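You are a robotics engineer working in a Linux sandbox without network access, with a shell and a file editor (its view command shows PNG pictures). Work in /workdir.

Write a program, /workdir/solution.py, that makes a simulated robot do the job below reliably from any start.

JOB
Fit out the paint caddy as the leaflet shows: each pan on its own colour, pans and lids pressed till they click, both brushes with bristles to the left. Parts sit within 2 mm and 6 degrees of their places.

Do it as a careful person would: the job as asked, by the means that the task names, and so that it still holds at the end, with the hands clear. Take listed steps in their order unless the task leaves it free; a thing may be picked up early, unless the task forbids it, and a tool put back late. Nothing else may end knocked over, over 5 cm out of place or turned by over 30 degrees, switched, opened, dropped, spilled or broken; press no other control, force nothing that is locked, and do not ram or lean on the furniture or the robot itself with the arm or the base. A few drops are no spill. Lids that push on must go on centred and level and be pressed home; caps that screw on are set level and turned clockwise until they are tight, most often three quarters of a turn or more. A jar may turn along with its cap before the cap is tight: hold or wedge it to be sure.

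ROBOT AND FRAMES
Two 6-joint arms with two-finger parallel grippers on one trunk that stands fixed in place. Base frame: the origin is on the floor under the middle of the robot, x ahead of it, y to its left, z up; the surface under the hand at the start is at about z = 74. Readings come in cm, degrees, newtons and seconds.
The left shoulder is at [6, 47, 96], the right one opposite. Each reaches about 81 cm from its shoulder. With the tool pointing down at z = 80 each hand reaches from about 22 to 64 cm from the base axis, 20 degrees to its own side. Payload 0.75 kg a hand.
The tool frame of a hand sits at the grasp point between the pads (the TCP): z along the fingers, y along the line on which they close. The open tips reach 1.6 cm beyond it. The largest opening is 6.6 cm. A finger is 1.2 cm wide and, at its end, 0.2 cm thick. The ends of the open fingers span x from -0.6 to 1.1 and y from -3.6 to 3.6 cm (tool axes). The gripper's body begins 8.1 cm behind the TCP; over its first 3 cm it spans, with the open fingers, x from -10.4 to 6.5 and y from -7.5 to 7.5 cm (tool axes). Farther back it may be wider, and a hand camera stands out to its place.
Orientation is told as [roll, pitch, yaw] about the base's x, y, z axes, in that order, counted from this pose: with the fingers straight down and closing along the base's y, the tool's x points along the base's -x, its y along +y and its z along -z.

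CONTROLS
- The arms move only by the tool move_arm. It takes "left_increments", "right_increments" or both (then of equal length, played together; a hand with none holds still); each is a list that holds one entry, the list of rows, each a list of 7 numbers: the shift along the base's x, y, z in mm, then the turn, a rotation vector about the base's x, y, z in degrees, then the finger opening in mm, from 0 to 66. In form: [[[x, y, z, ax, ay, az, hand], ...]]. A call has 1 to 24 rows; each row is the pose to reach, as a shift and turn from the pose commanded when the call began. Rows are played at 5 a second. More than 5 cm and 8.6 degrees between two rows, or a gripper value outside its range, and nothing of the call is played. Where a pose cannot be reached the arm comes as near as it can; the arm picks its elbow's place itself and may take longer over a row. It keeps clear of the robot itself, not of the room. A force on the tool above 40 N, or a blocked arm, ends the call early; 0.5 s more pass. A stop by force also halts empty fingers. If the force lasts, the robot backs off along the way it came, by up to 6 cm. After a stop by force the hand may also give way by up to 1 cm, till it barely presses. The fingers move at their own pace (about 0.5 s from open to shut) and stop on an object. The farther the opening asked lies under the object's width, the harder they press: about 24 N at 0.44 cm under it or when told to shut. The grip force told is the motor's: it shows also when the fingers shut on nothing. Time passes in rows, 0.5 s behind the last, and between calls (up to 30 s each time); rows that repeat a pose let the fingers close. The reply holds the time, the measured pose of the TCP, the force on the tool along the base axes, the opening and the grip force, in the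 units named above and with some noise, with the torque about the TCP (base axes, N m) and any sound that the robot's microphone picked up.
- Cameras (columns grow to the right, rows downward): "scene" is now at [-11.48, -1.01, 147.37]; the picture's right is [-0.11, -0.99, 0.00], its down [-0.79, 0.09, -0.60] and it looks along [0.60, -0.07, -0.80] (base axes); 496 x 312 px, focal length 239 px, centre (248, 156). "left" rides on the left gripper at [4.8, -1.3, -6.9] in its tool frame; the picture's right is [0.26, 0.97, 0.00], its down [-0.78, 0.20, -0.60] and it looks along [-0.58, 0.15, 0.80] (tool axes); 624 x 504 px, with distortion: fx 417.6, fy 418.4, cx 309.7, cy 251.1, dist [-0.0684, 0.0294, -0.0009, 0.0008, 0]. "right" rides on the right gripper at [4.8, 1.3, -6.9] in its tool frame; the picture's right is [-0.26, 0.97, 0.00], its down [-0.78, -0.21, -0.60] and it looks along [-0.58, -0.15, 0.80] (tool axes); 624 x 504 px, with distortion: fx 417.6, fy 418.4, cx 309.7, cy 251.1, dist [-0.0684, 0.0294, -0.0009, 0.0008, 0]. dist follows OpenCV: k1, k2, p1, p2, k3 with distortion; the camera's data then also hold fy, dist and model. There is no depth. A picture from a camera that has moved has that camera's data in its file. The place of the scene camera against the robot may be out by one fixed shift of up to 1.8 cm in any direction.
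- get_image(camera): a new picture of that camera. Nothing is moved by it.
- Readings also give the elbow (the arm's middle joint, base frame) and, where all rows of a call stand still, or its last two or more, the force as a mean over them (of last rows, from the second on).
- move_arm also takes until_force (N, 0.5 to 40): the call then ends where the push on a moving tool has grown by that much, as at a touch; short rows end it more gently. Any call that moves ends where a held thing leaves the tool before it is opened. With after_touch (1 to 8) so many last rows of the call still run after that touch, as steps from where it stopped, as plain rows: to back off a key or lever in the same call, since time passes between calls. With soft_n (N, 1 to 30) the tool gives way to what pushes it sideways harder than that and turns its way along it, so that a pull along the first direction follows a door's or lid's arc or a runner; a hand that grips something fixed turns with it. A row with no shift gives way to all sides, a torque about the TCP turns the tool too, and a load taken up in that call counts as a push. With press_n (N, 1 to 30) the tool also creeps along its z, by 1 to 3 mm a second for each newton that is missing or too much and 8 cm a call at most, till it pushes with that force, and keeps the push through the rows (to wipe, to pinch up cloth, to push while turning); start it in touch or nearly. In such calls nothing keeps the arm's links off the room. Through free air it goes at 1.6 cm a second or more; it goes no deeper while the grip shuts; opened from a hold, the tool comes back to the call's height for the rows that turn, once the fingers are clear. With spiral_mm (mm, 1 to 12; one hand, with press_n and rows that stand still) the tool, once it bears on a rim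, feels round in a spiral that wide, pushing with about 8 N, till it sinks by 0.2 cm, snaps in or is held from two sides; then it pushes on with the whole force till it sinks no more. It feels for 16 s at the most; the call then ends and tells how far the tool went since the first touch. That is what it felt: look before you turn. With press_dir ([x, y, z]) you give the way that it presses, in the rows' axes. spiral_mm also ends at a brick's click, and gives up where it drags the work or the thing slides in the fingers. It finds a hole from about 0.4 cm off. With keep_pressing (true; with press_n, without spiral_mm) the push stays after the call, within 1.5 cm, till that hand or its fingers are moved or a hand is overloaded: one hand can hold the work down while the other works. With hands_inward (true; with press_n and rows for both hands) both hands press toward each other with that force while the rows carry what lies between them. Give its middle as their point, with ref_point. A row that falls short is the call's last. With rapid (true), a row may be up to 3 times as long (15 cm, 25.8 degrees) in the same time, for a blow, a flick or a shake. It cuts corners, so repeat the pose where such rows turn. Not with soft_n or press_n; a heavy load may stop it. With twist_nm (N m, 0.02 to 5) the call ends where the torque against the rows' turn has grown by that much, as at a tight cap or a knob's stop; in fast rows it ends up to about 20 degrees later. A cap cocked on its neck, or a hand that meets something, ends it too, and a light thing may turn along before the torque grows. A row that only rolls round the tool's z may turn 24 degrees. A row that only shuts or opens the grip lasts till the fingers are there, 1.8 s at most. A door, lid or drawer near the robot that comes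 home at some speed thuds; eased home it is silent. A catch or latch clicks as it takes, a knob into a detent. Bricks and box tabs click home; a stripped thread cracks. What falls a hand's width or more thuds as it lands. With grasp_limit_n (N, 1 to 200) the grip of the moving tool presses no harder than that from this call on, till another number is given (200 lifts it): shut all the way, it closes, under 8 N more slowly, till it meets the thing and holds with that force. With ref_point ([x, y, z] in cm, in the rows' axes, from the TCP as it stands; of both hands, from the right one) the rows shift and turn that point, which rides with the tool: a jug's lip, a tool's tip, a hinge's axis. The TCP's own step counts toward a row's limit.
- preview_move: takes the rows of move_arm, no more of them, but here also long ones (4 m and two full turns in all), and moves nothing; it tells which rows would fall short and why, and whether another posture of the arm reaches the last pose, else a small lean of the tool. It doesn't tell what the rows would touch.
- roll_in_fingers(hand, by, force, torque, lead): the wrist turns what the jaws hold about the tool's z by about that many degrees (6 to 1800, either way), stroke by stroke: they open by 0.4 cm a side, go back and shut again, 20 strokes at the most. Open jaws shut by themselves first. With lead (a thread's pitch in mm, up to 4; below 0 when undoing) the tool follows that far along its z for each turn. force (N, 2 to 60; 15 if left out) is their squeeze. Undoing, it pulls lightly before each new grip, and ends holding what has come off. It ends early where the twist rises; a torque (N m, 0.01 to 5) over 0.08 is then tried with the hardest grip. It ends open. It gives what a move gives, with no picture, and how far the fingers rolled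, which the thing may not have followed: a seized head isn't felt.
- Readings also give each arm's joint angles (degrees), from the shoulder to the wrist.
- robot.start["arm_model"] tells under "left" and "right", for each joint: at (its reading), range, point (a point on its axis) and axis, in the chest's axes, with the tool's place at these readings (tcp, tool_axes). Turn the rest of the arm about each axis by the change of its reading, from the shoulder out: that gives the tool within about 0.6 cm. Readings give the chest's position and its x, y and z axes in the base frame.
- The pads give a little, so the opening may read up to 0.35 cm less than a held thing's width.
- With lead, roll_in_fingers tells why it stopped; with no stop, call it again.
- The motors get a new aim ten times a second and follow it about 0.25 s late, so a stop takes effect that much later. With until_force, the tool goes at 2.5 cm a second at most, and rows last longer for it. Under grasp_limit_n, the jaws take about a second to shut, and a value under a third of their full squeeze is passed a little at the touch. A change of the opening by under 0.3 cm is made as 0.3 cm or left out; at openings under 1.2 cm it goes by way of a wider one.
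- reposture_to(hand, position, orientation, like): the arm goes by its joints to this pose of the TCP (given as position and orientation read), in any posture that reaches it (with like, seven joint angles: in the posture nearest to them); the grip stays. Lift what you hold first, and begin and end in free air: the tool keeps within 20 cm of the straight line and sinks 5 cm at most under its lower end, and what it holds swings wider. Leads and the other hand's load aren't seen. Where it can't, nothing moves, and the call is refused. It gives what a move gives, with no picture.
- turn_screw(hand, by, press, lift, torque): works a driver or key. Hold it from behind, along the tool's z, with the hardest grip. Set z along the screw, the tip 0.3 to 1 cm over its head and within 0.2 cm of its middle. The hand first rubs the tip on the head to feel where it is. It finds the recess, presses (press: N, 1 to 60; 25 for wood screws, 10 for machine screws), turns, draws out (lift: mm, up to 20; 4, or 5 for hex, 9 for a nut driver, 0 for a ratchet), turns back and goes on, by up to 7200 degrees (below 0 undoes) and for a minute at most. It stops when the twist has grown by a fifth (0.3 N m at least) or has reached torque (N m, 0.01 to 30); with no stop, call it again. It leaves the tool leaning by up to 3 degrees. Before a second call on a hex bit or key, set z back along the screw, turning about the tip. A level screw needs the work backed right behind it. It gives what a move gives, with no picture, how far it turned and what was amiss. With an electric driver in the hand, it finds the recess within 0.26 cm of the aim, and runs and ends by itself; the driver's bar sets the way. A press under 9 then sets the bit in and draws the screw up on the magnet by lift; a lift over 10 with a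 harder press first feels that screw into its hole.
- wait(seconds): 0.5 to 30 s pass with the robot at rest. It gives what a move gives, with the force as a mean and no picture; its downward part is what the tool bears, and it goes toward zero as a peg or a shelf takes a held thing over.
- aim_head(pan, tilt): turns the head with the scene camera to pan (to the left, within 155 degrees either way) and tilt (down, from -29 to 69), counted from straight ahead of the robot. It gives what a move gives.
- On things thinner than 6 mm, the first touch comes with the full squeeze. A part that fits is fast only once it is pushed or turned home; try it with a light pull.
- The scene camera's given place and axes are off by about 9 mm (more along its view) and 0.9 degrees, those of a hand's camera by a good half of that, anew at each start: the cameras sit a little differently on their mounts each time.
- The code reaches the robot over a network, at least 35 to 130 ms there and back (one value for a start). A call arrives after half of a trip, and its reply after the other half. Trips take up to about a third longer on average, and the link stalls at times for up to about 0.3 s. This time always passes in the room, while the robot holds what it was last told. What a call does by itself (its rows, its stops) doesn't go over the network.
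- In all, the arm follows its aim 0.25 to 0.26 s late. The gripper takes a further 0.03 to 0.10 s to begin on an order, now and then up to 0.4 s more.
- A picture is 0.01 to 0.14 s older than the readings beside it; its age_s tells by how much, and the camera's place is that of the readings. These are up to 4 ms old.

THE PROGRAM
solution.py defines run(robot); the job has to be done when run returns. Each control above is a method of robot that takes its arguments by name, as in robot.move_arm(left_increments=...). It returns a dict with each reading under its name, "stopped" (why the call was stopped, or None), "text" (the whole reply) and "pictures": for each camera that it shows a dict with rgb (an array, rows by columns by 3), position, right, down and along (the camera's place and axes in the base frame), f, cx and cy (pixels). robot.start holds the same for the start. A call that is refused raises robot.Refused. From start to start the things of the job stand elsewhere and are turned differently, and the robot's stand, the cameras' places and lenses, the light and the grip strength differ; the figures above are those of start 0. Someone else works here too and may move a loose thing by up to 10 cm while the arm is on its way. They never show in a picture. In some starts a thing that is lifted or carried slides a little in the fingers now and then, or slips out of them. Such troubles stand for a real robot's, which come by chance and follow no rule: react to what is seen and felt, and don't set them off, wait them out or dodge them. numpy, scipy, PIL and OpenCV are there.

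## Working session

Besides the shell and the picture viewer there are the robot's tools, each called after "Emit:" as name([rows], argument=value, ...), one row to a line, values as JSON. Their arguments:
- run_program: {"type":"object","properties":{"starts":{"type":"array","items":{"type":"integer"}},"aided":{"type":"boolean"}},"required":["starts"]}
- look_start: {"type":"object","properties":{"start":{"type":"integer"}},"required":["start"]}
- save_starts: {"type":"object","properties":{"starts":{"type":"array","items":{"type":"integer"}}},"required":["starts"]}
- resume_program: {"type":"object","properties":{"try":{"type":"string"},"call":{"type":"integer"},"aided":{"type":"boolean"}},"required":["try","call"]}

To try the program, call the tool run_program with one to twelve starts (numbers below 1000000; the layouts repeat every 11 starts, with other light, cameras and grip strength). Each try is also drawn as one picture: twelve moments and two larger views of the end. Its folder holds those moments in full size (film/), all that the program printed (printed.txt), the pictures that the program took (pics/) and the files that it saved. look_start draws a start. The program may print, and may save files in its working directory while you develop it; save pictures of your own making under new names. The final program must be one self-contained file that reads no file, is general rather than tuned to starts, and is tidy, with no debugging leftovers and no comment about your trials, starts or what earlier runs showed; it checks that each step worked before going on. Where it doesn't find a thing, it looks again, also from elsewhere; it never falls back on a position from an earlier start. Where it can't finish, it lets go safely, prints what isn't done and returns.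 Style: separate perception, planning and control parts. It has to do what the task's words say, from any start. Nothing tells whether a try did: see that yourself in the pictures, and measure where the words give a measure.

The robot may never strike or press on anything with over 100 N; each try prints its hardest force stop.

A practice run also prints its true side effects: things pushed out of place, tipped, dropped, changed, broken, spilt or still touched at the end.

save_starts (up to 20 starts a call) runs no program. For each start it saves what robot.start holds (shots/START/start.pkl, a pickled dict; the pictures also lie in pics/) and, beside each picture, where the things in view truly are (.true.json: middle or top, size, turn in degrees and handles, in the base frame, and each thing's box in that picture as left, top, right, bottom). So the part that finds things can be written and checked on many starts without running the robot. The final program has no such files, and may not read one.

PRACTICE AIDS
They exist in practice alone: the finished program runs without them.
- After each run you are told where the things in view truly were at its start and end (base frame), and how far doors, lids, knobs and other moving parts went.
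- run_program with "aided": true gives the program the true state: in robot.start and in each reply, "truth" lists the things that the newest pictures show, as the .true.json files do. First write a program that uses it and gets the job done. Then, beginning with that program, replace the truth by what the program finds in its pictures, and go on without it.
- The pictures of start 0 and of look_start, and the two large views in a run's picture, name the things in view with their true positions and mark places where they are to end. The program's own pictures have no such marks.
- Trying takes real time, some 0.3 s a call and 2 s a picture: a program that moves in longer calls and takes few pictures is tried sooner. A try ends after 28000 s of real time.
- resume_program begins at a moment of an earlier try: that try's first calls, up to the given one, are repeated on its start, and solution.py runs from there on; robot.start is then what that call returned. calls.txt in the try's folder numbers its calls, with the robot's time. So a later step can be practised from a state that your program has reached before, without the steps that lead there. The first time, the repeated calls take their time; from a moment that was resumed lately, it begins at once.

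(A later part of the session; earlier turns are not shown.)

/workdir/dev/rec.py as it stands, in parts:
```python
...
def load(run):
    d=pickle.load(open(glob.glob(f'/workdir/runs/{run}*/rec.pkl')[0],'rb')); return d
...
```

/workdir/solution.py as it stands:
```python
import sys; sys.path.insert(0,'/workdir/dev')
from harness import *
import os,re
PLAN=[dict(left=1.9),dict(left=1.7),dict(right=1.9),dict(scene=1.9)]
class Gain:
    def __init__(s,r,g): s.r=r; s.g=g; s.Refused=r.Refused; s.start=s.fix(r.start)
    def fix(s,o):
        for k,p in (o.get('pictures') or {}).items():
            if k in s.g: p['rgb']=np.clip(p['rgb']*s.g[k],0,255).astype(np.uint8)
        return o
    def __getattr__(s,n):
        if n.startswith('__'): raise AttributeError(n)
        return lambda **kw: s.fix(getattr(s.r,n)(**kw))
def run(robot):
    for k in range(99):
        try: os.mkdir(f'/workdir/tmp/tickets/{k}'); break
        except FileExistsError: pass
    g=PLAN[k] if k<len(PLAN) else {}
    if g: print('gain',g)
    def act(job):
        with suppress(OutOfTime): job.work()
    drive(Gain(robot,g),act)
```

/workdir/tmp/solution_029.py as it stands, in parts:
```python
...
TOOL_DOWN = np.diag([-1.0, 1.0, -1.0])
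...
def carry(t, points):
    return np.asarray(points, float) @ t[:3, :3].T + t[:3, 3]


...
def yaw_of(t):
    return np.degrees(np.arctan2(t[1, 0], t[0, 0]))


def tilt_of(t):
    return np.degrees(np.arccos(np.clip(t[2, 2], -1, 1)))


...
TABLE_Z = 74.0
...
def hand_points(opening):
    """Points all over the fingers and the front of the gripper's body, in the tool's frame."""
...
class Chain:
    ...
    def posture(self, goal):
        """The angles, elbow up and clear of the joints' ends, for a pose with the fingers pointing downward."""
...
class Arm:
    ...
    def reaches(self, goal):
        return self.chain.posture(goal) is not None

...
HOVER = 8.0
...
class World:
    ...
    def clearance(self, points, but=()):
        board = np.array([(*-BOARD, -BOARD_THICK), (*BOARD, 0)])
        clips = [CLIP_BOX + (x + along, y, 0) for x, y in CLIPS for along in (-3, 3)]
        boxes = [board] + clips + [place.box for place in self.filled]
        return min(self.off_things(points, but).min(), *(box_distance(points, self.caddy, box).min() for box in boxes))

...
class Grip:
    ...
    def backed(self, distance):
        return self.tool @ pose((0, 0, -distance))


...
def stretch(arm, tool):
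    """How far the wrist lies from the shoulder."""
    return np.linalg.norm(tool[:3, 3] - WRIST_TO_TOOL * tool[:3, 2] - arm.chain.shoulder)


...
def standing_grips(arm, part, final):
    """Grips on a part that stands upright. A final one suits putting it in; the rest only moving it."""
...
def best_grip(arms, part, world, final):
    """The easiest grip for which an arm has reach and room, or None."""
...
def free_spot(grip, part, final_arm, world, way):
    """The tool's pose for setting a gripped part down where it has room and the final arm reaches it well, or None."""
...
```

Emit:
run_program(starts=[67,68,69,70,71,72,73,74,75,76,77,78], aided=false)

```text
start 67: the program ran to its end; ended at 900 s after 557 calls; force stops 0; side effects: none; picture: runs/031_start67/film.png
truly, at the start (base frame, cm): paint caddy middle [47.5, -4.2, 75.6], turned -82.0 degrees; steel water cup middle [65.2, -5.4, 75.8], turned 20.0 degrees; china mixing dish middle [51.0, -45.1, 74.9], turned 88.0 degrees; pocket brush middle [66.8, -31.8, 76.0], turned -158.0 degrees; steel water cup middle [40.8, -45.3, 75.8], turned -96.0 degrees; china mixing dish middle [63.2, -48.4, 74.9], turned -156.0 degrees; pocket brush middle [70.9, -30.0, 76.0], turned -158.0 degrees; white paint pan middle [52.7, 41.8, 74.8], turned -75.0 degrees; yellow paint pan middle [36.9, 32.4, 74.8], turned 85.0 degrees; orange paint pan middle [59.8, 28.2, 74.8], turned -119.0 degrees; red paint pan middle [58.0, 19.5, 74.8], turned -74.0 degrees; pink paint pan middle [60.2, 34.7, 74.8], turned -60.0 degrees; purple paint pan middle [33.5, 16.8, 74.8], turned 35.0 degrees; blue paint pan middle [46.5, 28.0, 74.8], turned 141.0 degrees; teal paint pan middle [68.2, 25.9, 74.8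], turned 145.0 degrees; green paint pan middle [52.4, 23.2, 74.8], turned -156.0 degrees
truly, at the end (base frame, cm): paint caddy middle [33.6, 2.8, 75.6], turned -89.0 degrees; china mixing dish middle [32.0, -3.6, 76.2], turned 174.0 degrees; pocket brush middle [28.9, 8.3, 76.9], turned -179.0 degrees; china mixing dish middle [32.1, -9.4, 76.2], turned -106.0 degrees; pocket brush middle [25.9, 8.1, 76.9], turned -179.0 degrees; white paint pan middle [39.4, 16.2, 76.1], turned -89.0 degrees; yellow paint pan middle [39.4, 13.3, 76.1], turned 91.0 degrees; orange paint pan middle [39.5, 10.4, 76.1], turned 91.0 degrees; red paint pan middle [39.5, 7.5, 76.1], turned 91.0 degrees; pink paint pan middle [39.6, 4.6, 76.1], turned -89.0 degrees; purple paint pan middle [39.6, 1.7, 76.1], turned 91.0 degrees; blue paint pan middle [33.4, 16.1, 76.1], turned 91.0 degrees; teal paint pan middle [33.4, 13.2, 76.1], turned 91.0 degrees; green paint pan middle [33.5, 10.3, 76.1], turned 90.0 degrees; gold paint pan middle [33.5, 7.4, 76.1], turned 91.0 degrees; brown paint pan middle [33.6, 4.5, 76.1], turned -89.0 degrees
gain {'left': 1.7}
Trying again: a part is not where it was
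The caddy is fitted out.

start 68: the program ran to its end; ended at 876 s after 508 calls; force stops 0; side effects: none; picture: runs/031_start68/film.png
truly, at the start (base frame, cm): paint caddy middle [56.9, 8.1, 75.6], turned -88.0 degrees; steel water cup middle [38.5, 9.4, 75.8], turned -60.0 degrees; china mixing dish middle [37.1, -34.2, 74.9], turned 136.0 degrees; pocket brush middle [63.7, -23.0, 76.0], turned -168.0 degrees; steel water cup middle [53.5, -26.9, 75.8], turned -173.0 degrees; china mixing dish middle [39.9, -12.5, 74.9], turned -137.0 degrees; pocket brush middle [68.0, -22.0, 76.0], turned -168.0 degrees; white paint pan middle [51.0, 41.0, 74.8], turned -142.0 degrees; yellow paint pan middle [31.5, 32.2, 74.8], turned -125.0 degrees; orange paint pan middle [67.5, 32.7, 74.8], turned -11.0 degrees; red paint pan middle [55.5, 29.8, 74.8], turned 36.0 degrees; pink paint pan middle [63.9, 52.9, 74.8], turned -67.0 degrees; purple paint pan middle [39.5, 19.5, 74.8], turned -28.0 degrees; blue paint pan middle [57.7, 36.5, 74.8], turned 71.0 degrees; teal paint pan middle [69.8, 41.0, 74.8], turned 167.0 degrees; green paint pan middle [41.5, 32.6, 74.8], turned 165.0 degrees
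truly, at the end (base frame, cm): paint caddy middle [34.8, 2.3, 75.6], turned -88.0 degrees; china mixing dish middle [33.3, -4.2, 76.2], turned -138.0 degrees; pocket brush middle [30.0, 7.7, 76.9], turned -178.0 degrees; china mixing dish middle [33.5, -9.9, 76.2], turned -90.0 degrees; pocket brush middle [27.0, 7.5, 76.9], turned -178.0 degrees; white paint pan middle [40.2, 15.8, 76.1], turned 93.0 degrees; yellow paint pan middle [40.3, 12.9, 76.1], turned -87.0 degrees; orange paint pan middle [40.4, 10.0, 76.1], turned -88.0 degrees; red paint pan middle [40.5, 7.1, 76.1], turned -88.0 degrees; pink paint pan middle [40.7, 4.2, 76.1], turned -88.0 degrees; purple paint pan middle [40.8, 1.3, 76.1], turned -88.0 degrees; blue paint pan middle [34.2, 15.6, 76.1], turned -88.0 degrees; teal paint pan middle [34.3, 12.7, 76.1], turned 92.0 degrees; green paint pan middle [34.4, 9.8, 76.1], turned 92.0 degrees; gold paint pan middle [34.5, 6.9, 76.1], turned -88.0 degrees; brown paint pan middle [34.7, 4.0, 76.1], turned -88.0 degrees
The caddy is fitted out.

start 69: the program ran to its end; ended at 962 s after 544 calls; force stops 0; side effects: none; picture: runs/031_start69/film.png
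truly, at the start (base frame, cm): paint caddy middle [45.3, 10.9, 75.6], turned 35.0 degrees; steel water cup middle [47.5, -21.4, 75.8], turned 13.0 degrees; china mixing dish middle [58.8, -32.5, 74.9], turned 148.0 degrees; pocket brush middle [67.6, -14.2, 76.0], turned 149.0 degrees; steel water cup middle [36.8, -25.4, 75.8], turned -4.0 degrees; china mixing dish middle [30.5, -25.3, 74.9], turned 157.0 degrees; pocket brush middle [71.4, -16.4, 76.0], turned 149.0 degrees; white paint pan middle [54.9, 53.5, 74.8], turned -126.0 degrees; yellow paint pan middle [37.0, 41.2, 74.8], turned -53.0 degrees; orange paint pan middle [68.4, 40.6, 74.8], turned 175.0 degrees; red paint pan middle [47.4, 34.2, 74.8], turned 3.0 degrees; pink paint pan middle [72.3, 47.4, 74.8], turned -71.0 degrees; purple paint pan middle [32.3, 30.6, 74.8], turned 5.0 degrees; blue paint pan middle [53.5, 34.9, 74.8], turned 144.0 degrees; teal paint pan middle [55.7, 41.2, 74.8], turned -141.0 degrees; green paint pan middle [40.8, 36.0, 74.8], turned 53.0 degrees
truly, at the end (base frame, cm): paint caddy middle [33.6, 2.5, 75.6], turned -89.0 degrees; china mixing dish middle [32.2, -9.7, 76.2], turned 177.0 degrees; pocket brush middle [28.9, 8.0, 76.9], turned -179.0 degrees; china mixing dish middle [32.1, -3.9, 76.2], turned -124.0 degrees; pocket brush middle [25.8, 7.9, 76.9], turned -179.0 degrees; white paint pan middle [39.3, 16.0, 76.1], turned 92.0 degrees; yellow paint pan middle [39.3, 13.1, 76.1], turned -88.0 degrees; orange paint pan middle [39.4, 10.2, 76.1], turned 92.0 degrees; red paint pan middle [39.5, 7.3, 76.1], turned -89.0 degrees; pink paint pan middle [39.5, 4.4, 76.1], turned 91.0 degrees; purple paint pan middle [39.6, 1.5, 76.1], turned -89.0 degrees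; blue paint pan middle [33.3, 15.8, 76.1], turned 91.0 degrees; teal paint pan middle [33.3, 12.9, 76.1], turned 91.0 degrees; green paint pan middle [33.4, 10.0, 76.1], turned -88.0 degrees; gold paint pan middle [33.5, 7.1, 76.1], turned -89.0 degrees; brown paint pan middle [33.5, 4.2, 76.1], turned -89.0 degrees
Trying again: the fingers did not close on the red
Trying again: a part is not where it was
The caddy is fitted out.

start 70: the program ran to its end; ended at 1117 s after 619 calls; force stops 0; side effects: none; picture: runs/031_start70/film.png
truly, at the start (base frame, cm): paint caddy middle [55.0, 6.6, 75.6], turned -144.0 degrees; steel water cup middle [35.9, -16.9, 75.8], turned 168.0 degrees; china mixing dish middle [61.3, -25.5, 74.9], turned 18.0 degrees; pocket brush middle [67.5, -19.3, 76.0], turned 174.0 degrees; steel water cup middle [62.2, -13.9, 75.8], turned 2.0 degrees; china mixing dish middle [61.6, -40.9, 74.9], turned 108.0 degrees; pocket brush middle [71.9, -19.6, 76.0], turned 174.0 degrees; white paint pan middle [47.9, 59.9, 74.8], turned 67.0 degrees; yellow paint pan middle [37.9, 29.9, 74.8], turned -73.0 degrees; orange paint pan middle [67.1, 38.4, 74.8], turned -25.0 degrees; red paint pan middle [55.2, 28.8, 74.8], turned 7.0 degrees; pink paint pan middle [46.9, 45.0, 74.8], turned -108.0 degrees; purple paint pan middle [46.5, 25.8, 74.8], turned 94.0 degrees; blue paint pan middle [60.9, 32.6, 74.8], turned 113.0 degrees; teal paint pan middle [73.7, 45.5, 74.8], turned -55.0 degrees; green paint pan middle [44.7, 33.4, 74.8], turned -110.0 degrees
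truly, at the end (base frame, cm): paint caddy middle [33.8, 2.2, 75.6], turned -92.0 degrees; steel water cup middle [39.3, -4.4, 77.1], turned 131.0 degrees; china mixing dish middle [31.7, -9.9, 76.2], turned -49.0 degrees; pocket brush middle [29.3, 7.9, 76.9], turned 178.0 degrees; steel water cup middle [39.1, -10.2, 77.1], turned 73.0 degrees; china mixing dish middle [31.9, -4.1, 76.2], turned -167.0 degrees; pocket brush middle [26.4, 8.1, 76.9], turned 178.0 degrees; white paint pan middle [40.2, 15.3, 76.1], turned -92.0 degrees; yellow paint pan middle [40.1, 12.4, 76.1], turned -91.0 degrees; orange paint pan middle [40.0, 9.5, 76.1], turned -92.0 degrees; red paint pan middle [39.9, 6.6, 76.1], turned -92.0 degrees; pink paint pan middle [39.8, 3.7, 76.1], turned 88.0 degrees; purple paint pan middle [39.7, 0.8, 76.1], turned 88.0 degrees; blue paint pan middle [34.2, 15.5, 76.1], turned 88.0 degrees; teal paint pan middle [34.1, 12.6, 76.1], turned 88.0 degrees; green paint pan middle [34.0, 9.7, 76.1], turned -92.0 degrees
gain {'left': 1.9}
Trying again: a part is not where it was
The caddy is fitted out.

start 71: the program ran to its end; ended at 848 s after 511 calls; force stops 0; side effects: none; picture: runs/031_start71/film.png
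truly, at the start (base frame, cm): paint caddy middle [47.8, 2.4, 75.6], turned -1.0 degrees; steel water cup middle [36.8, -34.2, 75.8], turned -126.0 degrees; china mixing dish middle [46.1, -41.6, 74.9], turned -141.0 degrees; pocket brush middle [66.4, -34.7, 76.0], turned -176.0 degrees; steel water cup middle [42.9, -12.2, 75.8], turned -103.0 degrees; china mixing dish middle [68.3, -21.6, 74.9], turned -25.0 degrees; pocket brush middle [70.7, -34.3, 76.0], turned -176.0 degrees; white paint pan middle [47.4, 31.2, 74.8], turned -138.0 degrees; orange paint pan middle [45.0, 16.8, 74.8], turned 138.0 degrees; red paint pan middle [51.1, 17.3, 74.8], turned -114.0 degrees; pink paint pan middle [62.9, 37.5, 74.8], turned -37.0 degrees; purple paint pan middle [27.7, 7.7, 74.8], turned -100.0 degrees; blue paint pan middle [49.3, 25.3, 74.8], turned -86.0 degrees; teal paint pan middle [51.3, 36.9, 74.8], turned -107.0 degrees; green paint pan middle [35.6, 22.5, 74.8], turned 70.0 degrees; gold paint pan middle [57.6, 24.6, 74.8], turned -78.0 degrees
truly, at the end (base frame, cm): paint caddy middle [34.1, 2.1, 75.6], turned -89.0 degrees; steel water cup middle [40.0, -4.1, 77.1], turned -102.0 degrees; china mixing dish middle [32.6, -4.2, 76.2], turned -58.0 degrees; pocket brush middle [29.4, 7.5, 76.9], turned -178.0 degrees; steel water cup middle [40.2, -9.9, 77.1], turned -104.0 degrees; china mixing dish middle [32.7, -10.1, 76.2], turned 44.0 degrees; pocket brush middle [26.4, 7.5, 76.9], turned -179.0 degrees; white paint pan middle [39.8, 15.6, 76.1], turned 92.0 degrees; yellow paint pan middle [39.9, 12.7, 76.1], turned -89.0 degrees; orange paint pan middle [39.9, 9.8, 76.1], turned 91.0 degrees; red paint pan middle [40.0, 6.9, 76.1], turned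 -89.0 degrees; pink paint pan middle [40.1, 4.0, 76.1], turned -89.0 degrees; purple paint pan middle [40.1, 1.1, 76.1], turned 91.0 degrees; blue paint pan middle [33.8, 15.4, 76.1], turned -89.0 degrees; teal paint pan middle [33.9, 12.5, 76.1], turned -89.0 degrees; green paint pan middle [33.9, 9.6, 76.1], turned 91.0 degrees
Trying again: the fingers did not close on the orange
Trying again: a part is not where it was
The caddy is fitted out.

start 72: the program ran to its end; ended at 892 s after 513 calls; force stops 0; side effects: none; picture: runs/031_start72/film.png
truly, at the start (base frame, cm): paint caddy middle [55.3, 1.0, 75.6], turned -6.0 degrees; steel water cup middle [67.1, -38.9, 75.8], turned 162.0 degrees; china mixing dish middle [66.1, -26.3, 74.9], turned 137.0 degrees; pocket brush middle [72.0, -26.4, 76.0], turned 177.0 degrees; steel water cup middle [56.1, -18.6, 75.8], turned 78.0 degrees; china mixing dish middle [64.0, -48.1, 74.9], turned -113.0 degrees; pocket brush middle [76.4, -26.5, 76.0], turned 177.0 degrees; white paint pan middle [43.5, 47.1, 74.8], turned 145.0 degrees; yellow paint pan middle [32.9, 33.0, 74.8], turned -106.0 degrees; orange paint pan middle [53.7, 30.4, 74.8], turned -123.0 degrees; red paint pan middle [59.4, 18.9, 74.8], turned 108.0 degrees; pink paint pan middle [62.9, 45.6, 74.8], turned 74.0 degrees; purple paint pan middle [32.1, 12.5, 74.8], turned 28.0 degrees; blue paint pan middle [53.9, 21.5, 74.8], turned 94.0 degrees; teal paint pan middle [63.9, 27.2, 74.8], turned 139.0 degrees; green paint pan middle [39.1, 24.6, 74.8], turned 71.0 degrees
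truly, at the end (base frame, cm): paint caddy middle [33.9, 2.3, 75.6], turned -86.0 degrees; steel water cup middle [40.4, -9.5, 77.1], turned -110.0 degrees; china mixing dish middle [33.0, -10.0, 76.2], turned -149.0 degrees; pocket brush middle [28.9, 7.5, 76.9], turned -176.0 degrees; steel water cup middle [40.0, -3.7, 77.1], turned 96.0 degrees; china mixing dish middle [32.6, -4.2, 76.2], turned -17.0 degrees; pocket brush middle [25.9, 7.3, 76.9], turned -176.0 degrees; white paint pan middle [38.9, 16.0, 76.1], turned 94.0 degrees; yellow paint pan middle [39.1, 13.1, 76.1], turned -86.0 degrees; orange paint pan middle [39.3, 10.2, 76.1], turned 94.0 degrees; red paint pan middle [39.5, 7.3, 76.1], turned 94.0 degrees; pink paint pan middle [39.7, 4.4, 76.1], turned -86.0 degrees; purple paint pan middle [39.9, 1.5, 76.1], turned -86.0 degrees; blue paint pan middle [32.9, 15.6, 76.1], turned 94.0 degrees; teal paint pan middle [33.1, 12.7, 76.1], turned 94.0 degrees; green paint pan middle [33.3, 9.8, 76.1], turned 94.0 degrees
Trying again: the fingers did not close on the orange
Trying again: a part is not where it was
The caddy is fitted out.

start 73: the program ran to its end; ended at 947 s after 563 calls; force stops 0; side effects: none; picture: runs/031_start73/film.png
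truly, at the start (base frame, cm): paint caddy middle [55.1, -8.7, 75.6], turned 91.0 degrees; steel water cup middle [70.2, -23.7, 75.8], turned 44.0 degrees; china mixing dish middle [34.1, -37.4, 74.9], turned 84.0 degrees; pocket brush middle [61.1, -37.0, 76.0], turned 176.0 degrees; steel water cup middle [32.9, -11.6, 75.8], turned -121.0 degrees; china mixing dish middle [72.2, -54.4, 74.9], turned -156.0 degrees; pocket brush middle [65.5, -37.2, 76.0], turned 176.0 degrees; white paint pan middle [53.3, 33.0, 74.8], turned -120.0 degrees; yellow paint pan middle [44.9, 28.5, 74.8], turned -60.0 degrees; orange paint pan middle [63.2, 25.2, 74.8], turned -9.0 degrees; red paint pan middle [51.7, 12.4, 74.8], turned -102.0 degrees; pink paint pan middle [61.4, 33.0, 74.8], turned -48.0 degrees; purple paint pan middle [41.6, 10.5, 74.8], turned 91.0 degrees; blue paint pan middle [57.7, 18.8, 74.8], turned -104.0 degrees; teal paint pan middle [72.5, 29.0, 74.8], turned 168.0 degrees; green paint pan middle [45.6, 16.4, 74.8], turned 173.0 degrees
truly, at the end (base frame, cm): paint caddy middle [33.9, 2.4, 75.6], turned -86.0 degrees; china mixing dish middle [32.6, -4.1, 76.2], turned 171.0 degrees; pocket brush middle [28.9, 7.7, 76.9], turned 5.0 degrees; china mixing dish middle [33.0, -9.8, 76.2], turned -55.0 degrees; pocket brush middle [25.9, 7.4, 76.9], turned -176.0 degrees; white paint pan middle [38.9, 16.1, 76.1], turned 94.0 degrees; yellow paint pan middle [39.1, 13.2, 76.1], turned -86.0 degrees; orange paint pan middle [39.3, 10.3, 76.1], turned -86.0 degrees; red paint pan middle [39.5, 7.4, 76.1], turned -86.0 degrees; pink paint pan middle [39.7, 4.5, 76.1], turned -86.0 degrees; purple paint pan middle [39.9, 1.6, 76.1], turned 94.0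 degrees; blue paint pan middle [33.0, 15.7, 76.1], turned -86.0 degrees; teal paint pan middle [33.2, 12.8, 76.1], turned 94.0 degrees; green paint pan middle [33.4, 9.9, 76.1], turned 94.0 degrees; gold paint pan middle [33.6, 7.0, 76.1], turned 94.0 degrees; brown paint pan middle [33.8, 4.1, 76.1], turned 94.0 degrees
Trying again: the fingers did not close on the black
Trying again: a part is not where it was
The caddy is fitted out.

start 74: the program ran to its end; ended at 877 s after 500 calls; force stops 0; side effects: none; picture: runs/031_start74/film.png
truly, at the start (base frame, cm): paint caddy middle [60.4, 2.0, 75.6], turned -88.0 degrees; steel water cup middle [41.3, -19.9, 75.8], turned 157.0 degrees; china mixing dish middle [52.3, -21.0, 74.9], turned 47.0 degrees; pocket brush middle [70.1, -30.9, 76.0], turned -178.0 degrees; steel water cup middle [43.0, -8.5, 75.8], turned 121.0 degrees; china mixing dish middle [41.0, -29.6, 74.9], turned -77.0 degrees; pocket brush middle [74.5, -30.6, 76.0], turned -178.0 degrees; white paint pan middle [48.8, 42.8, 74.8], turned 46.0 degrees; yellow paint pan middle [42.1, 33.9, 74.8], turned 111.0 degrees; orange paint pan middle [59.6, 29.0, 74.8], turned 102.0 degrees; red paint pan middle [46.2, 14.4, 74.8], turned -139.0 degrees; pink paint pan middle [61.0, 44.3, 74.8], turned 155.0 degrees; purple paint pan middle [37.1, 23.0, 74.8], turned -134.0 degrees; blue paint pan middle [47.7, 23.1, 74.8], turned -171.0 degrees; teal paint pan middle [66.2, 39.7, 74.8], turned -112.0 degrees; green paint pan middle [52.6, 22.9, 74.8], turned -106.0 degrees
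truly, at the end (base frame, cm): paint caddy middle [34.1, 3.2, 75.6], turned -91.0 degrees; steel water cup middle [39.7, -9.0, 77.1], turned 157.0 degrees; china mixing dish middle [32.3, -8.9, 76.2], turned 62.0 degrees; pocket brush middle [29.5, 8.7, 76.9], turned 179.0 degrees; steel water cup middle [39.8, -3.3, 77.1], turned 167.0 degrees; china mixing dish middle [32.3, -3.1, 76.2], turned 15.0 degrees; pocket brush middle [26.4, 8.8, 76.9], turned 179.0 degrees; white paint pan middle [40.1, 16.5, 76.1], turned -91.0 degrees; yellow paint pan middle [40.1, 13.6, 76.1], turned 90.0 degrees; orange paint pan middle [40.1, 10.7, 76.1], turned 89.0 degrees; red paint pan middle [40.1, 7.8, 76.1], turned -90.0 degrees; pink paint pan middle [40.0, 4.9, 76.1], turned 90.0 degrees; purple paint pan middle [40.0, 2.0, 76.1], turned -91.0 degrees; blue paint pan middle [34.1, 16.5, 76.1], turned 90.0 degrees; teal paint pan middle [34.1, 13.6, 76.1], turned 90.0 degrees; green paint pan middle [34.1, 10.7, 76.1], turned -90.0 degrees
Trying again: the left arm was stopped in row 15 (left hand): the held thing left the tool; the commanded pose is now the measured one
The caddy is fitted out.

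start 75: the program ran to its end; ended at 833 s after 478 calls; force stops 0; side effects: none; picture: runs/031_start75/film.png
truly, at the start (base frame, cm): paint caddy middle [43.9, -6.1, 75.6], turned 5.0 degrees; steel water cup middle [41.8, -47.2, 75.8], turned -104.0 degrees; china mixing dish middle [34.3, -41.7, 74.9], turned 108.0 degrees; pocket brush middle [64.4, -33.0, 76.0], turned 156.0 degrees; steel water cup middle [51.6, -33.1, 75.8], turned -165.0 degrees; china mixing dish middle [31.5, -28.7, 74.9], turned -88.0 degrees; pocket brush middle [68.5, -34.7, 76.0], turned 156.0 degrees; white paint pan middle [45.9, 39.9, 74.8], turned 176.0 degrees; yellow paint pan middle [29.8, 27.1, 74.8], turned -109.0 degrees; orange paint pan middle [55.6, 22.0, 74.8], turned 152.0 degrees; red paint pan middle [43.7, 9.3, 74.8], turned 23.0 degrees; pink paint pan middle [52.6, 40.2, 74.8], turned -37.0 degrees; purple paint pan middle [49.2, 15.7, 74.8], turned 163.0 degrees; blue paint pan middle [40.2, 16.8, 74.8], turned 0.0 degrees; teal paint pan middle [66.6, 32.6, 74.8], turned 106.0 degrees; green paint pan middle [43.4, 27.2, 74.8], turned 5.0 degrees
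truly, at the end (base frame, cm): paint caddy middle [33.3, 2.3, 75.6], turned -89.0 degrees; steel water cup middle [39.2, -3.9, 77.1], turned -57.0 degrees; china mixing dish middle [31.7, -4.1, 76.2], turned -157.0 degrees; pocket brush middle [28.6, 7.7, 76.9], turned -179.0 degrees; steel water cup middle [39.3, -9.8, 77.1], turned -134.0 degrees; china mixing dish middle [31.9, -9.9, 76.2], turned -75.0 degrees; pocket brush middle [25.6, 7.7, 76.9], turned -179.0 degrees; white paint pan middle [38.9, 15.7, 76.1], turned 91.0 degrees; yellow paint pan middle [39.0, 12.8, 76.1], turned -89.0 degrees; orange paint pan middle [39.1, 9.9, 76.1], turned 91.0 degrees; red paint pan middle [39.1, 7.0, 76.1], turned 91.0 degrees; pink paint pan middle [39.2, 4.2, 76.1], turned -88.0 degrees; purple paint pan middle [39.3, 1.3, 76.1], turned 91.0 degrees; blue paint pan middle [32.9, 15.6, 76.1], turned -88.0 degrees; teal paint pan middle [33.0, 12.7, 76.1], turned -89.0 degrees; green paint pan middle [33.1, 9.8, 76.1], turned -89.0 degrees
gain {'scene': 1.9}
The caddy is fitted out.

start 76: the program ran to its end; ended at 980 s after 580 calls; force stops 0; side effects: none; picture: runs/031_start76/film.png
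truly, at the start (base frame, cm): paint caddy middle [51.3, -2.5, 75.6], turned -2.0 degrees; steel water cup middle [41.4, -35.2, 75.8], turned -26.0 degrees; china mixing dish middle [28.3, -28.6, 74.9], turned 115.0 degrees; pocket brush middle [61.0, -35.0, 76.0], turned -172.0 degrees; steel water cup middle [66.6, -20.1, 75.8], turned 33.0 degrees; china mixing dish middle [75.0, -36.2, 74.9], turned -142.0 degrees; pocket brush middle [65.3, -34.3, 76.0], turned -172.0 degrees; white paint pan middle [53.2, 48.4, 74.8], turned -40.0 degrees; yellow paint pan middle [34.3, 32.1, 74.8], turned 162.0 degrees; orange paint pan middle [57.1, 30.4, 74.8], turned -132.0 degrees; red paint pan middle [55.6, 12.4, 74.8], turned -79.0 degrees; pink paint pan middle [56.2, 40.4, 74.8], turned 120.0 degrees; purple paint pan middle [41.6, 18.6, 74.8], turned 22.0 degrees; blue paint pan middle [51.0, 25.1, 74.8], turned -29.0 degrees; teal paint pan middle [74.1, 27.9, 74.8], turned -62.0 degrees; green paint pan middle [36.0, 14.8, 74.8], turned -43.0 degrees
truly, at the end (base frame, cm): paint caddy middle [33.7, 2.4, 75.6], turned -88.0 degrees; china mixing dish middle [32.1, -4.0, 76.2], turned -163.0 degrees; pocket brush middle [28.8, 7.8, 76.9], turned -179.0 degrees; steel water cup middle [39.8, -9.7, 77.1], turned 103.0 degrees; china mixing dish middle [32.3, -9.8, 76.2], turned -59.0 degrees; pocket brush middle [25.9, 7.7, 76.9], turned -179.0 degrees; white paint pan middle [39.2, 15.9, 76.1], turned -88.0 degrees; yellow paint pan middle [39.3, 13.0, 76.1], turned 92.0 degrees; orange paint pan middle [39.4, 10.1, 76.1], turned 92.0 degrees; red paint pan middle [39.5, 7.2, 76.1], turned -88.0 degrees; pink paint pan middle [39.6, 4.3, 76.1], turned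 92.0 degrees; purple paint pan middle [39.6, 1.4, 76.1], turned 92.0 degrees; blue paint pan middle [33.2, 15.7, 76.1], turned -89.0 degrees; teal paint pan middle [74.1, 27.9, 74.8], turned -62.0 degrees; green paint pan middle [33.4, 9.9, 76.1], turned -88.0 degrees; gold paint pan middle [33.5, 7.0, 76.1], turned 92.0 degrees
Trying again: the right arm was stopped in row 12 (right hand): the held thing left the tool; the commanded pose is now the measured one
Giving up: no teal can be taken where it lies
Not done: teal

start 77: the program ran to its end; ended at 904 s after 508 calls; force stops 0; side effects: none; picture: runs/031_start77/film.png
truly, at the start (base frame, cm): paint caddy middle [47.9, -3.4, 75.6], turned -95.0 degrees; steel water cup middle [47.0, -39.5, 75.8], turned -2.0 degrees; china mixing dish middle [48.0, -33.5, 74.9], turned 165.0 degrees; pocket brush middle [70.2, -23.7, 76.0], turned -178.0 degrees; steel water cup middle [48.1, -24.9, 75.8], turned 90.0 degrees; china mixing dish middle [53.0, -48.3, 74.9], turned 135.0 degrees; pocket brush middle [74.5, -23.5, 76.0], turned -178.0 degrees; white paint pan middle [46.8, 34.5, 74.8], turned -165.0 degrees; yellow paint pan middle [34.7, 33.8, 74.8], turned 124.0 degrees; orange paint pan middle [55.4, 21.3, 74.8], turned -80.0 degrees; red paint pan middle [47.8, 18.9, 74.8], turned 125.0 degrees; pink paint pan middle [48.4, 43.7, 74.8], turned -109.0 degrees; purple paint pan middle [37.7, 25.8, 74.8], turned 96.0 degrees; blue paint pan middle [63.0, 24.0, 74.8], turned -102.0 degrees; teal paint pan middle [54.1, 37.1, 74.8], turned 131.0 degrees; green paint pan middle [40.9, 20.0, 74.8], turned -86.0 degrees
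truly, at the end (base frame, cm): paint caddy middle [33.3, 2.7, 75.6], turned -92.0 degrees; china mixing dish middle [31.4, -3.6, 76.2], turned -158.0 degrees; pocket brush middle [28.9, 8.4, 76.9], turned 178.0 degrees; china mixing dish middle [31.1, -9.4, 76.2], turned 180.0 degrees; pocket brush middle [26.0, 8.5, 76.9], turned 178.0 degrees; white paint pan middle [39.8, 15.7, 76.1], turned 88.0 degrees; yellow paint pan middle [39.7, 12.9, 76.1], turned 88.0 degrees; orange paint pan middle [39.6, 10.0, 76.1], turned -92.0 degrees; red paint pan middle [39.5, 7.1, 76.1], turned 88.0 degrees; pink paint pan middle [39.4, 4.2, 76.1], turned 88.0 degrees; purple paint pan middle [39.2, 1.3, 76.1], turned 88.0 degrees; blue paint pan middle [33.8, 16.0, 76.1], turned 88.0 degrees; teal paint pan middle [33.7, 13.1, 76.1], turned 88.0 degrees; green paint pan middle [33.6, 10.2, 76.1], turned -93.0 degrees; gold paint pan middle [33.5, 7.3, 76.1], turned -92.0 degrees; brown paint pan middle [33.4, 4.4, 76.1], turned 88.0 degrees
gain {'right': 1.9}
Trying again: the caddy is not where it was
Trying again: the caddy is not where it was
The caddy is fitted out.

start 78: the program ran to its end; ended at 921 s after 536 calls; force stops 0; side effects: none; picture: runs/031_start78/film.png
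truly, at the start (base frame, cm): paint caddy middle [47.5, -4.2, 75.6], turned -82.0 degrees; steel water cup middle [65.2, -5.4, 75.8], turned 20.0 degrees; china mixing dish middle [51.0, -45.1, 74.9], turned 88.0 degrees; pocket brush middle [66.8, -31.8, 76.0], turned -158.0 degrees; steel water cup middle [40.8, -45.3, 75.8], turned -96.0 degrees; china mixing dish middle [63.2, -48.4, 74.9], turned -156.0 degrees; pocket brush middle [70.9, -30.0, 76.0], turned -158.0 degrees; white paint pan middle [52.7, 41.8, 74.8], turned -75.0 degrees; yellow paint pan middle [36.9, 32.4, 74.8], turned 85.0 degrees; orange paint pan middle [59.8, 28.2, 74.8], turned -119.0 degrees; red paint pan middle [58.0, 19.5, 74.8], turned -74.0 degrees; pink paint pan middle [60.2, 34.7, 74.8], turned -60.0 degrees; purple paint pan middle [33.5, 16.8, 74.8], turned 35.0 degrees; blue paint pan middle [46.5, 28.0, 74.8], turned 141.0 degrees; teal paint pan middle [68.2, 25.9, 74.8], turned 145.0 degrees; green paint pan middle [52.4, 23.2, 74.8], turned -156.0 degrees
truly, at the end (base frame, cm): paint caddy middle [34.2, 1.9, 75.6], turned -89.0 degrees; steel water cup middle [65.2, -5.4, 75.8], turned 20.0 degrees; china mixing dish middle [32.6, -4.5, 76.2], turned 176.0 degrees; pocket brush middle [29.4, 7.4, 76.9], turned -179.0 degrees; china mixing dish middle [32.7, -10.3, 76.2], turned -106.0 degrees; pocket brush middle [26.4, 7.2, 76.9], turned -179.0 degrees; white paint pan middle [39.8, 15.4, 76.1], turned -88.0 degrees; yellow paint pan middle [39.9, 12.5, 76.1], turned 92.0 degrees; orange paint pan middle [39.9, 9.6, 76.1], turned 92.0 degrees; red paint pan middle [40.0, 6.7, 76.1], turned 91.0 degrees; pink paint pan middle [40.1, 3.8, 76.1], turned -89.0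 degrees; purple paint pan middle [40.1, 0.9, 76.1], turned 91.0 degrees; blue paint pan middle [33.8, 15.2, 76.1], turned 92.0 degrees; teal paint pan middle [33.9, 12.3, 76.1], turned 92.0 degrees; green paint pan middle [33.9, 9.4, 76.1], turned 91.0 degrees; gold paint pan middle [34.0, 6.5, 76.1], turned 92.0 degrees
Trying again: the fingers did not close on the black
Trying again: a part is not where it was
Trying again: a part is not where it was
Trying again: a part is not where it was
Trying again: a part is not where it was
Trying again: a part is not where it was
Trying again: a part is not where it was
Trying again: a part is not where it was
Trying again: a part is not where it was
Trying again: a part is not where it was
Trying again: a part is not where it was
Trying again: a part is not where it was
Not done: cup, lid
```

```bash
cd /workdir; cp tmp/solution_029.py solution.py; grep -n "gather\|survey\|teal\|TROUBLE" runs/031_start76/trace.txt | cut -c1-200 | head -14; echo; grep -n "gather\|survey\|cup\|TROUBLE" runs/031_start78/trace.txt | cut -c1-200 | head -40; cat > tmp/g1.py <<'EOF'
import sys,warnings; sys.path.insert(0,'/workdir/dev'); warnings.simplefilter('ignore')
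from rec import *
n,job=pickle.load(open(f'/workdir/runs/{sys.argv[1]}/ck_{sys.argv[2]}.pkl','rb'))
w=job.world; print('leaflet',w.leaflet[:3,3],yaw_of(w.leaflet), 'ends',carry(w.leaflet,[(0,21,0),(0,-21,0)]).ravel())
for part in [p for p in w.parts if p.kind==sys.argv[3]]:
  print(part.place,yaw_of(part.pose))
  for side in job.hands:
    arm=job.hands[side].arm; out=[]
    for g in standing_grips(arm,part,False):
        st=stretch(arm,g.tool)
        if st>60.5: continue
        pts=hand_points(g.opening)
        room=[w.clearance(carry(g.backed(b),pts),[part]) for b in (0,1.5,4,HOVER)]
        low=carry(g.tool,pts)[:,2].min()-TABLE_Z; post=arm.chain.posture(g.tool); 
        out.append((min(room)+(post is not None)*10,f'yaw {yaw_of(g.tool[:3,:3]@TOOL_DOWN):.0f} lean {tilt_of(g.tool@np.diag([1,-1,-1,1])):.0f} skew {g.skew} st {st:.1f} room {np.round(room,1)} low {low:.2f} post {post} hov {arm.reaches(g.backed(HOVER))}'))
    print(side,len(out)); [print('  ',o[1]) for o in sorted(out,reverse=True)[:5]]
    g=best_grip([arm],part,w,False); print('  best',g and (g.cost,g.skew), g and free_spot(g,part,arm,w,[w.caddy]) is not None)
EOF
python3 tmp/g1.py 031_start76 done6 teal; python3 tmp/g1.py 031_start78 done14 cup
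```

```text
1:[18] gather_sights left n6 cost 7 split 0 (50.78,-3.24,75.80,-2.9) truth [] [ 0.06 -0.06 -0.21  2.13  0.18  1.69]
2:[33] gather_sights right n13 cost 32 split 0 (51.91,-1.84,75.80,-2.0) truth [] [-1.23 -0.09 -0.17  2.13  0.18  1.62  0.85  0.36 -0.93 -0.23 -2.17  0.56]
3:[38] gather_sights left n15 cost 34 split 0 (51.91,-1.84,75.80,-2.0) truth [] [-1.22 -0.07 -0.21  2.12  0.18  1.64  0.84  0.36 -0.93 -0.23 -2.17  0.55]
4:[54] survey left 13 parts; off [('dish', -2), ('cup', -2), ('lid', -1), ('brush', -2)]
5:[71] survey right 20 parts; off []
18:[116] drag TROUBLE the right arm was stopped in row 12 (right hand): the held thing left the tool; the commanded pose is now the measured one
93:[267] seek_fallen teal [74.51 28.41 74.  ] -> teal [74.55 28.41 74.  ] tilt 0 yaw 118 s1.00 perched False T[]
94:[269] seek_fallen teal [74.55 28.41 74.  ] -> teal [74.6  28.34 74.  ] tilt 0 yaw 118 s1.00 perched False T[]
95:[271] seek_fallen teal [74.6  28.34 74.  ] -> teal [74.62 28.39 74.  ] tilt 0 yaw 118 s1.00 perched False T[]
96:[273] seek_fallen teal [74.62 28.39 74.  ] -> teal [74.62 28.32 74.  ] tilt 0 yaw 118 s1.00 perched False T[]
97:[275] seek_fallen teal [74.62 28.32 74.  ] -> teal [74.61 28.36 74.  ] tilt 0 yaw 118 s1.00 perched False T[]
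98:[275] fill TROUBLE no teal can be taken where it lies

1:[18] gather_sights left n6 cost 6 split 0 (47.17,-4.90,75.80,-82.7) truth [] [ 0.04 -0.17  0.11  2.21 -0.85  2.71]
2:[33] gather_sights right n13 cost 20 split 0 (47.64,-4.16,75.80,-82.5) truth [] [-0.51 -0.22  0.16  2.2  -0.85  2.65 -1.23 -0.16  0.06  3.16  0.46  0.47]
3:[38] gather_sights left n15 cost 22 split 0 (47.65,-4.16,75.80,-82.5) truth [] [-0.49 -0.14  0.06  2.21 -0.82  2.7  -1.24 -0.16  0.06  3.16  0.46  0.46]
4:[54] survey left 13 parts; off [('lid', -2), ('dish', -2), ('cup', -1), ('brush', -2)]
5:[72] survey right 20 parts; off []
11:[91] take TROUBLE the fingers did not close on the black
161:[371] close_look cup(40.7,-45.3) s0.82 d36 -> cup(40.7,-45.1) s0.93 d18
162:[374] take cup w3.89 lean 0 skew 0 off [-0.04  0.   -0.1 ]
167:[383] enter cup [1. 0.] True sunk 0.55
168:[386] fill cup None
170:[387] find_in cup sits=True [ 0.01  0.04 -0.12  0.07  0.37  0.  ] s0.97 TNone []
171:[387] fill cup True
173:[389] seek_fallen cup [65.35 -5.35 74.  ] -> cup [64.94 -5.5  75.19] tilt 8 yaw -5 s0.70 perched True T[]
174:[391] close_look cup(64.9,-5.5) s0.70 d26 -> cup [65.3  -5.44 74.02] tilt 0 yaw 7 s0.89 perched True
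175:[391] fill TROUBLE a part is not where it was
177:[395] seek_fallen cup [65.35 -5.35 74.  ] -> cup [64.65 -5.78 74.71] tilt 1 yaw 16 s0.86 perched True T[]
178:[397] close_look cup(64.6,-5.8) s0.86 d24 -> cup [65.27 -5.46 74.06] tilt 0 yaw 5 s0.90 perched True
179:[397] fill TROUBLE a part is not where it was
181:[401] seek_fallen cup [65.35 -5.35 74.  ] -> cup [64.36 -5.78 75.  ] tilt 0 yaw 15 s0.84 perched True T[]
182:[403] close_look cup(64.4,-5.8) s0.84 d24 -> cup [65.72 -5.19 73.83] tilt 1 yaw -0 s0.74 perched True
183:[403] fill TROUBLE a part is not where it was
185:[407] seek_fallen cup [65.35 -5.35 74.  ] -> cup [65.36 -5.39 74.  ] tilt 0 yaw -9 s0.85 perched False T[]
186:[409] seek_fallen cup [65.36 -5.39 74.  ] -> cup [64.72 -5.67 74.6 ] tilt 1 yaw -6 s0.79 perched True T[]
187:[411] close_look cup(64.7,-5.7) s0.79 d26 -> cup [65.53 -5.32 73.94] tilt 2 yaw 3 s0.69 perched True
188:[411] fill TROUBLE a part is not where it was
190:[415] seek_fallen cup [65.36 -5.39 74.  ] -> cup [64.29 -5.91 75.11] tilt 1 yaw 15 s0.87 perched True T[]
191:[417] close_look cup(64.3,-5.9) s0.87 d25 -> cup [65.09 -5.55 74.1 ] tilt 4 yaw -7 s0.72 perched True
192:[417] fill TROUBLE a part is not where it was
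194:[421] seek_fallen cup [65.36 -5.39 74.  ] -> cup [65.38 -5.37 74.  ] tilt 0 yaw -14 s0.79 perched False T[]
195:[423] seek_fallen cup [65.38 -5.37 74.  ] -> cup [65.14 -5.88 74.51] tilt 1 yaw 8 s0.88 perched True T[]
196:[425] close_look cup(65.1,-5.9) s0.88 d28 -> cup [65.56 -5.35 73.92] tilt 2 yaw -2 s0.66 perched True
197:[425] fill TROUBLE a part is not where it was
199:[429] seek_fallen cup [65.38 -5.37 74.  ] -> cup [65.37 -5.4  74.  ] tilt 0 yaw -5 s0.89 perched False T[]
200:[431] seek_fallen cup [65.37 -5.4  74.  ] -> cup [64.16 -5.89 75.06] tilt 1 yaw 18 s0.80 perched True T[]
201:[433] close_look cup(64.2,-5.9) s0.80 d24 -> cup [65.77 -5.23 73.82] tilt 1 yaw -13 s0.80 perched True
202:[433] fill TROUBLE a part is not where it was
204:[437] seek_fallen cup [65.37 -5.4  74.  ] -> cup [65.41 -5.38 74.  ] tilt 0 yaw 2 s0.82 perched False T[]
205:[439] seek_fallen cup [65.41 -5.38 74.  ] -> cup [66.01 -5.14 73.8 ] tilt 5 yaw -3 s0.71 perched True T[]
206:[441] seek_fallen cup [66.01 -5.14 73.8 ] -> cup [65.41 -5.36 74.  ] tilt 0 yaw -10 s0.81 perched False T[]
207:[443] seek_fallen cup [65.41 -5.36 74.  ] -> cup [64.39 -5.67 74.76] tilt 5 yaw 13 s0.70 perched True T[]
leaflet [68.73  1.32 74.  ] -0.044120679492658285 ends [ 68.75  22.32  74.    68.72 -19.68  74.  ]
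[74.51 28.41 74.  ] 118.55402044464614
left 15
   yaw 8 lean 44 skew 21 st 58.1 room [-0.3  1.1  2.1  3.2] low 0.28 post [ 20.75  67.98  44.12 -36.96  33.18  53.36] hov True
   yaw -53 lean 44 skew 8 st 60.5 room [3.1 4.  5.3 8. ] low 0.28 post None hov True
   yaw -46 lean 44 skew 15 st 59.3 room [2.9 3.7 4.9 7.5] low 0.28 post None hov True
   yaw -46 lean 41 skew 15 st 59.9 room [2.9 3.6 4.8 7.3] low 0.31 post None hov True
   yaw -40 lean 44 skew 21 st 58.4 room [2.8 3.4 4.6 7. ] low 0.28 post None hov True
  best None None
right 0
  best None None
leaflet [67.76  2.31 74.  ] 0.0028647836447751513 ends [ 67.76  23.31  74.    67.76 -18.69  74.  ]
[65.35 -5.35 74.  ] 0.678659765679236
left 0
  best None None
right 9
   yaw 35 lean 44 skew 0 st 58.2 room [0.  1.3 3.4 6.8] low 0.88 post [35.06 67.64 43.6  -0.01 24.79 -0.04] hov True
   yaw 20 lean 44 skew 0 st 58.8 room [0.6 2.  4.3 6.9] low 0.88 post None hov True
   yaw 20 lean 41 skew 0 st 59.5 room [0.6 1.9 4.2 7.8] low 0.91 post None hov True
   yaw 20 lean 38 skew 0 st 60.3 room [0.5 1.9 4.1 7.7] low 0.93 post None hov True
   yaw 35 lean 41 skew 0 st 58.9 room [0.  1.3 3.4 6.8] low 0.91 post None hov True
  best None None
```

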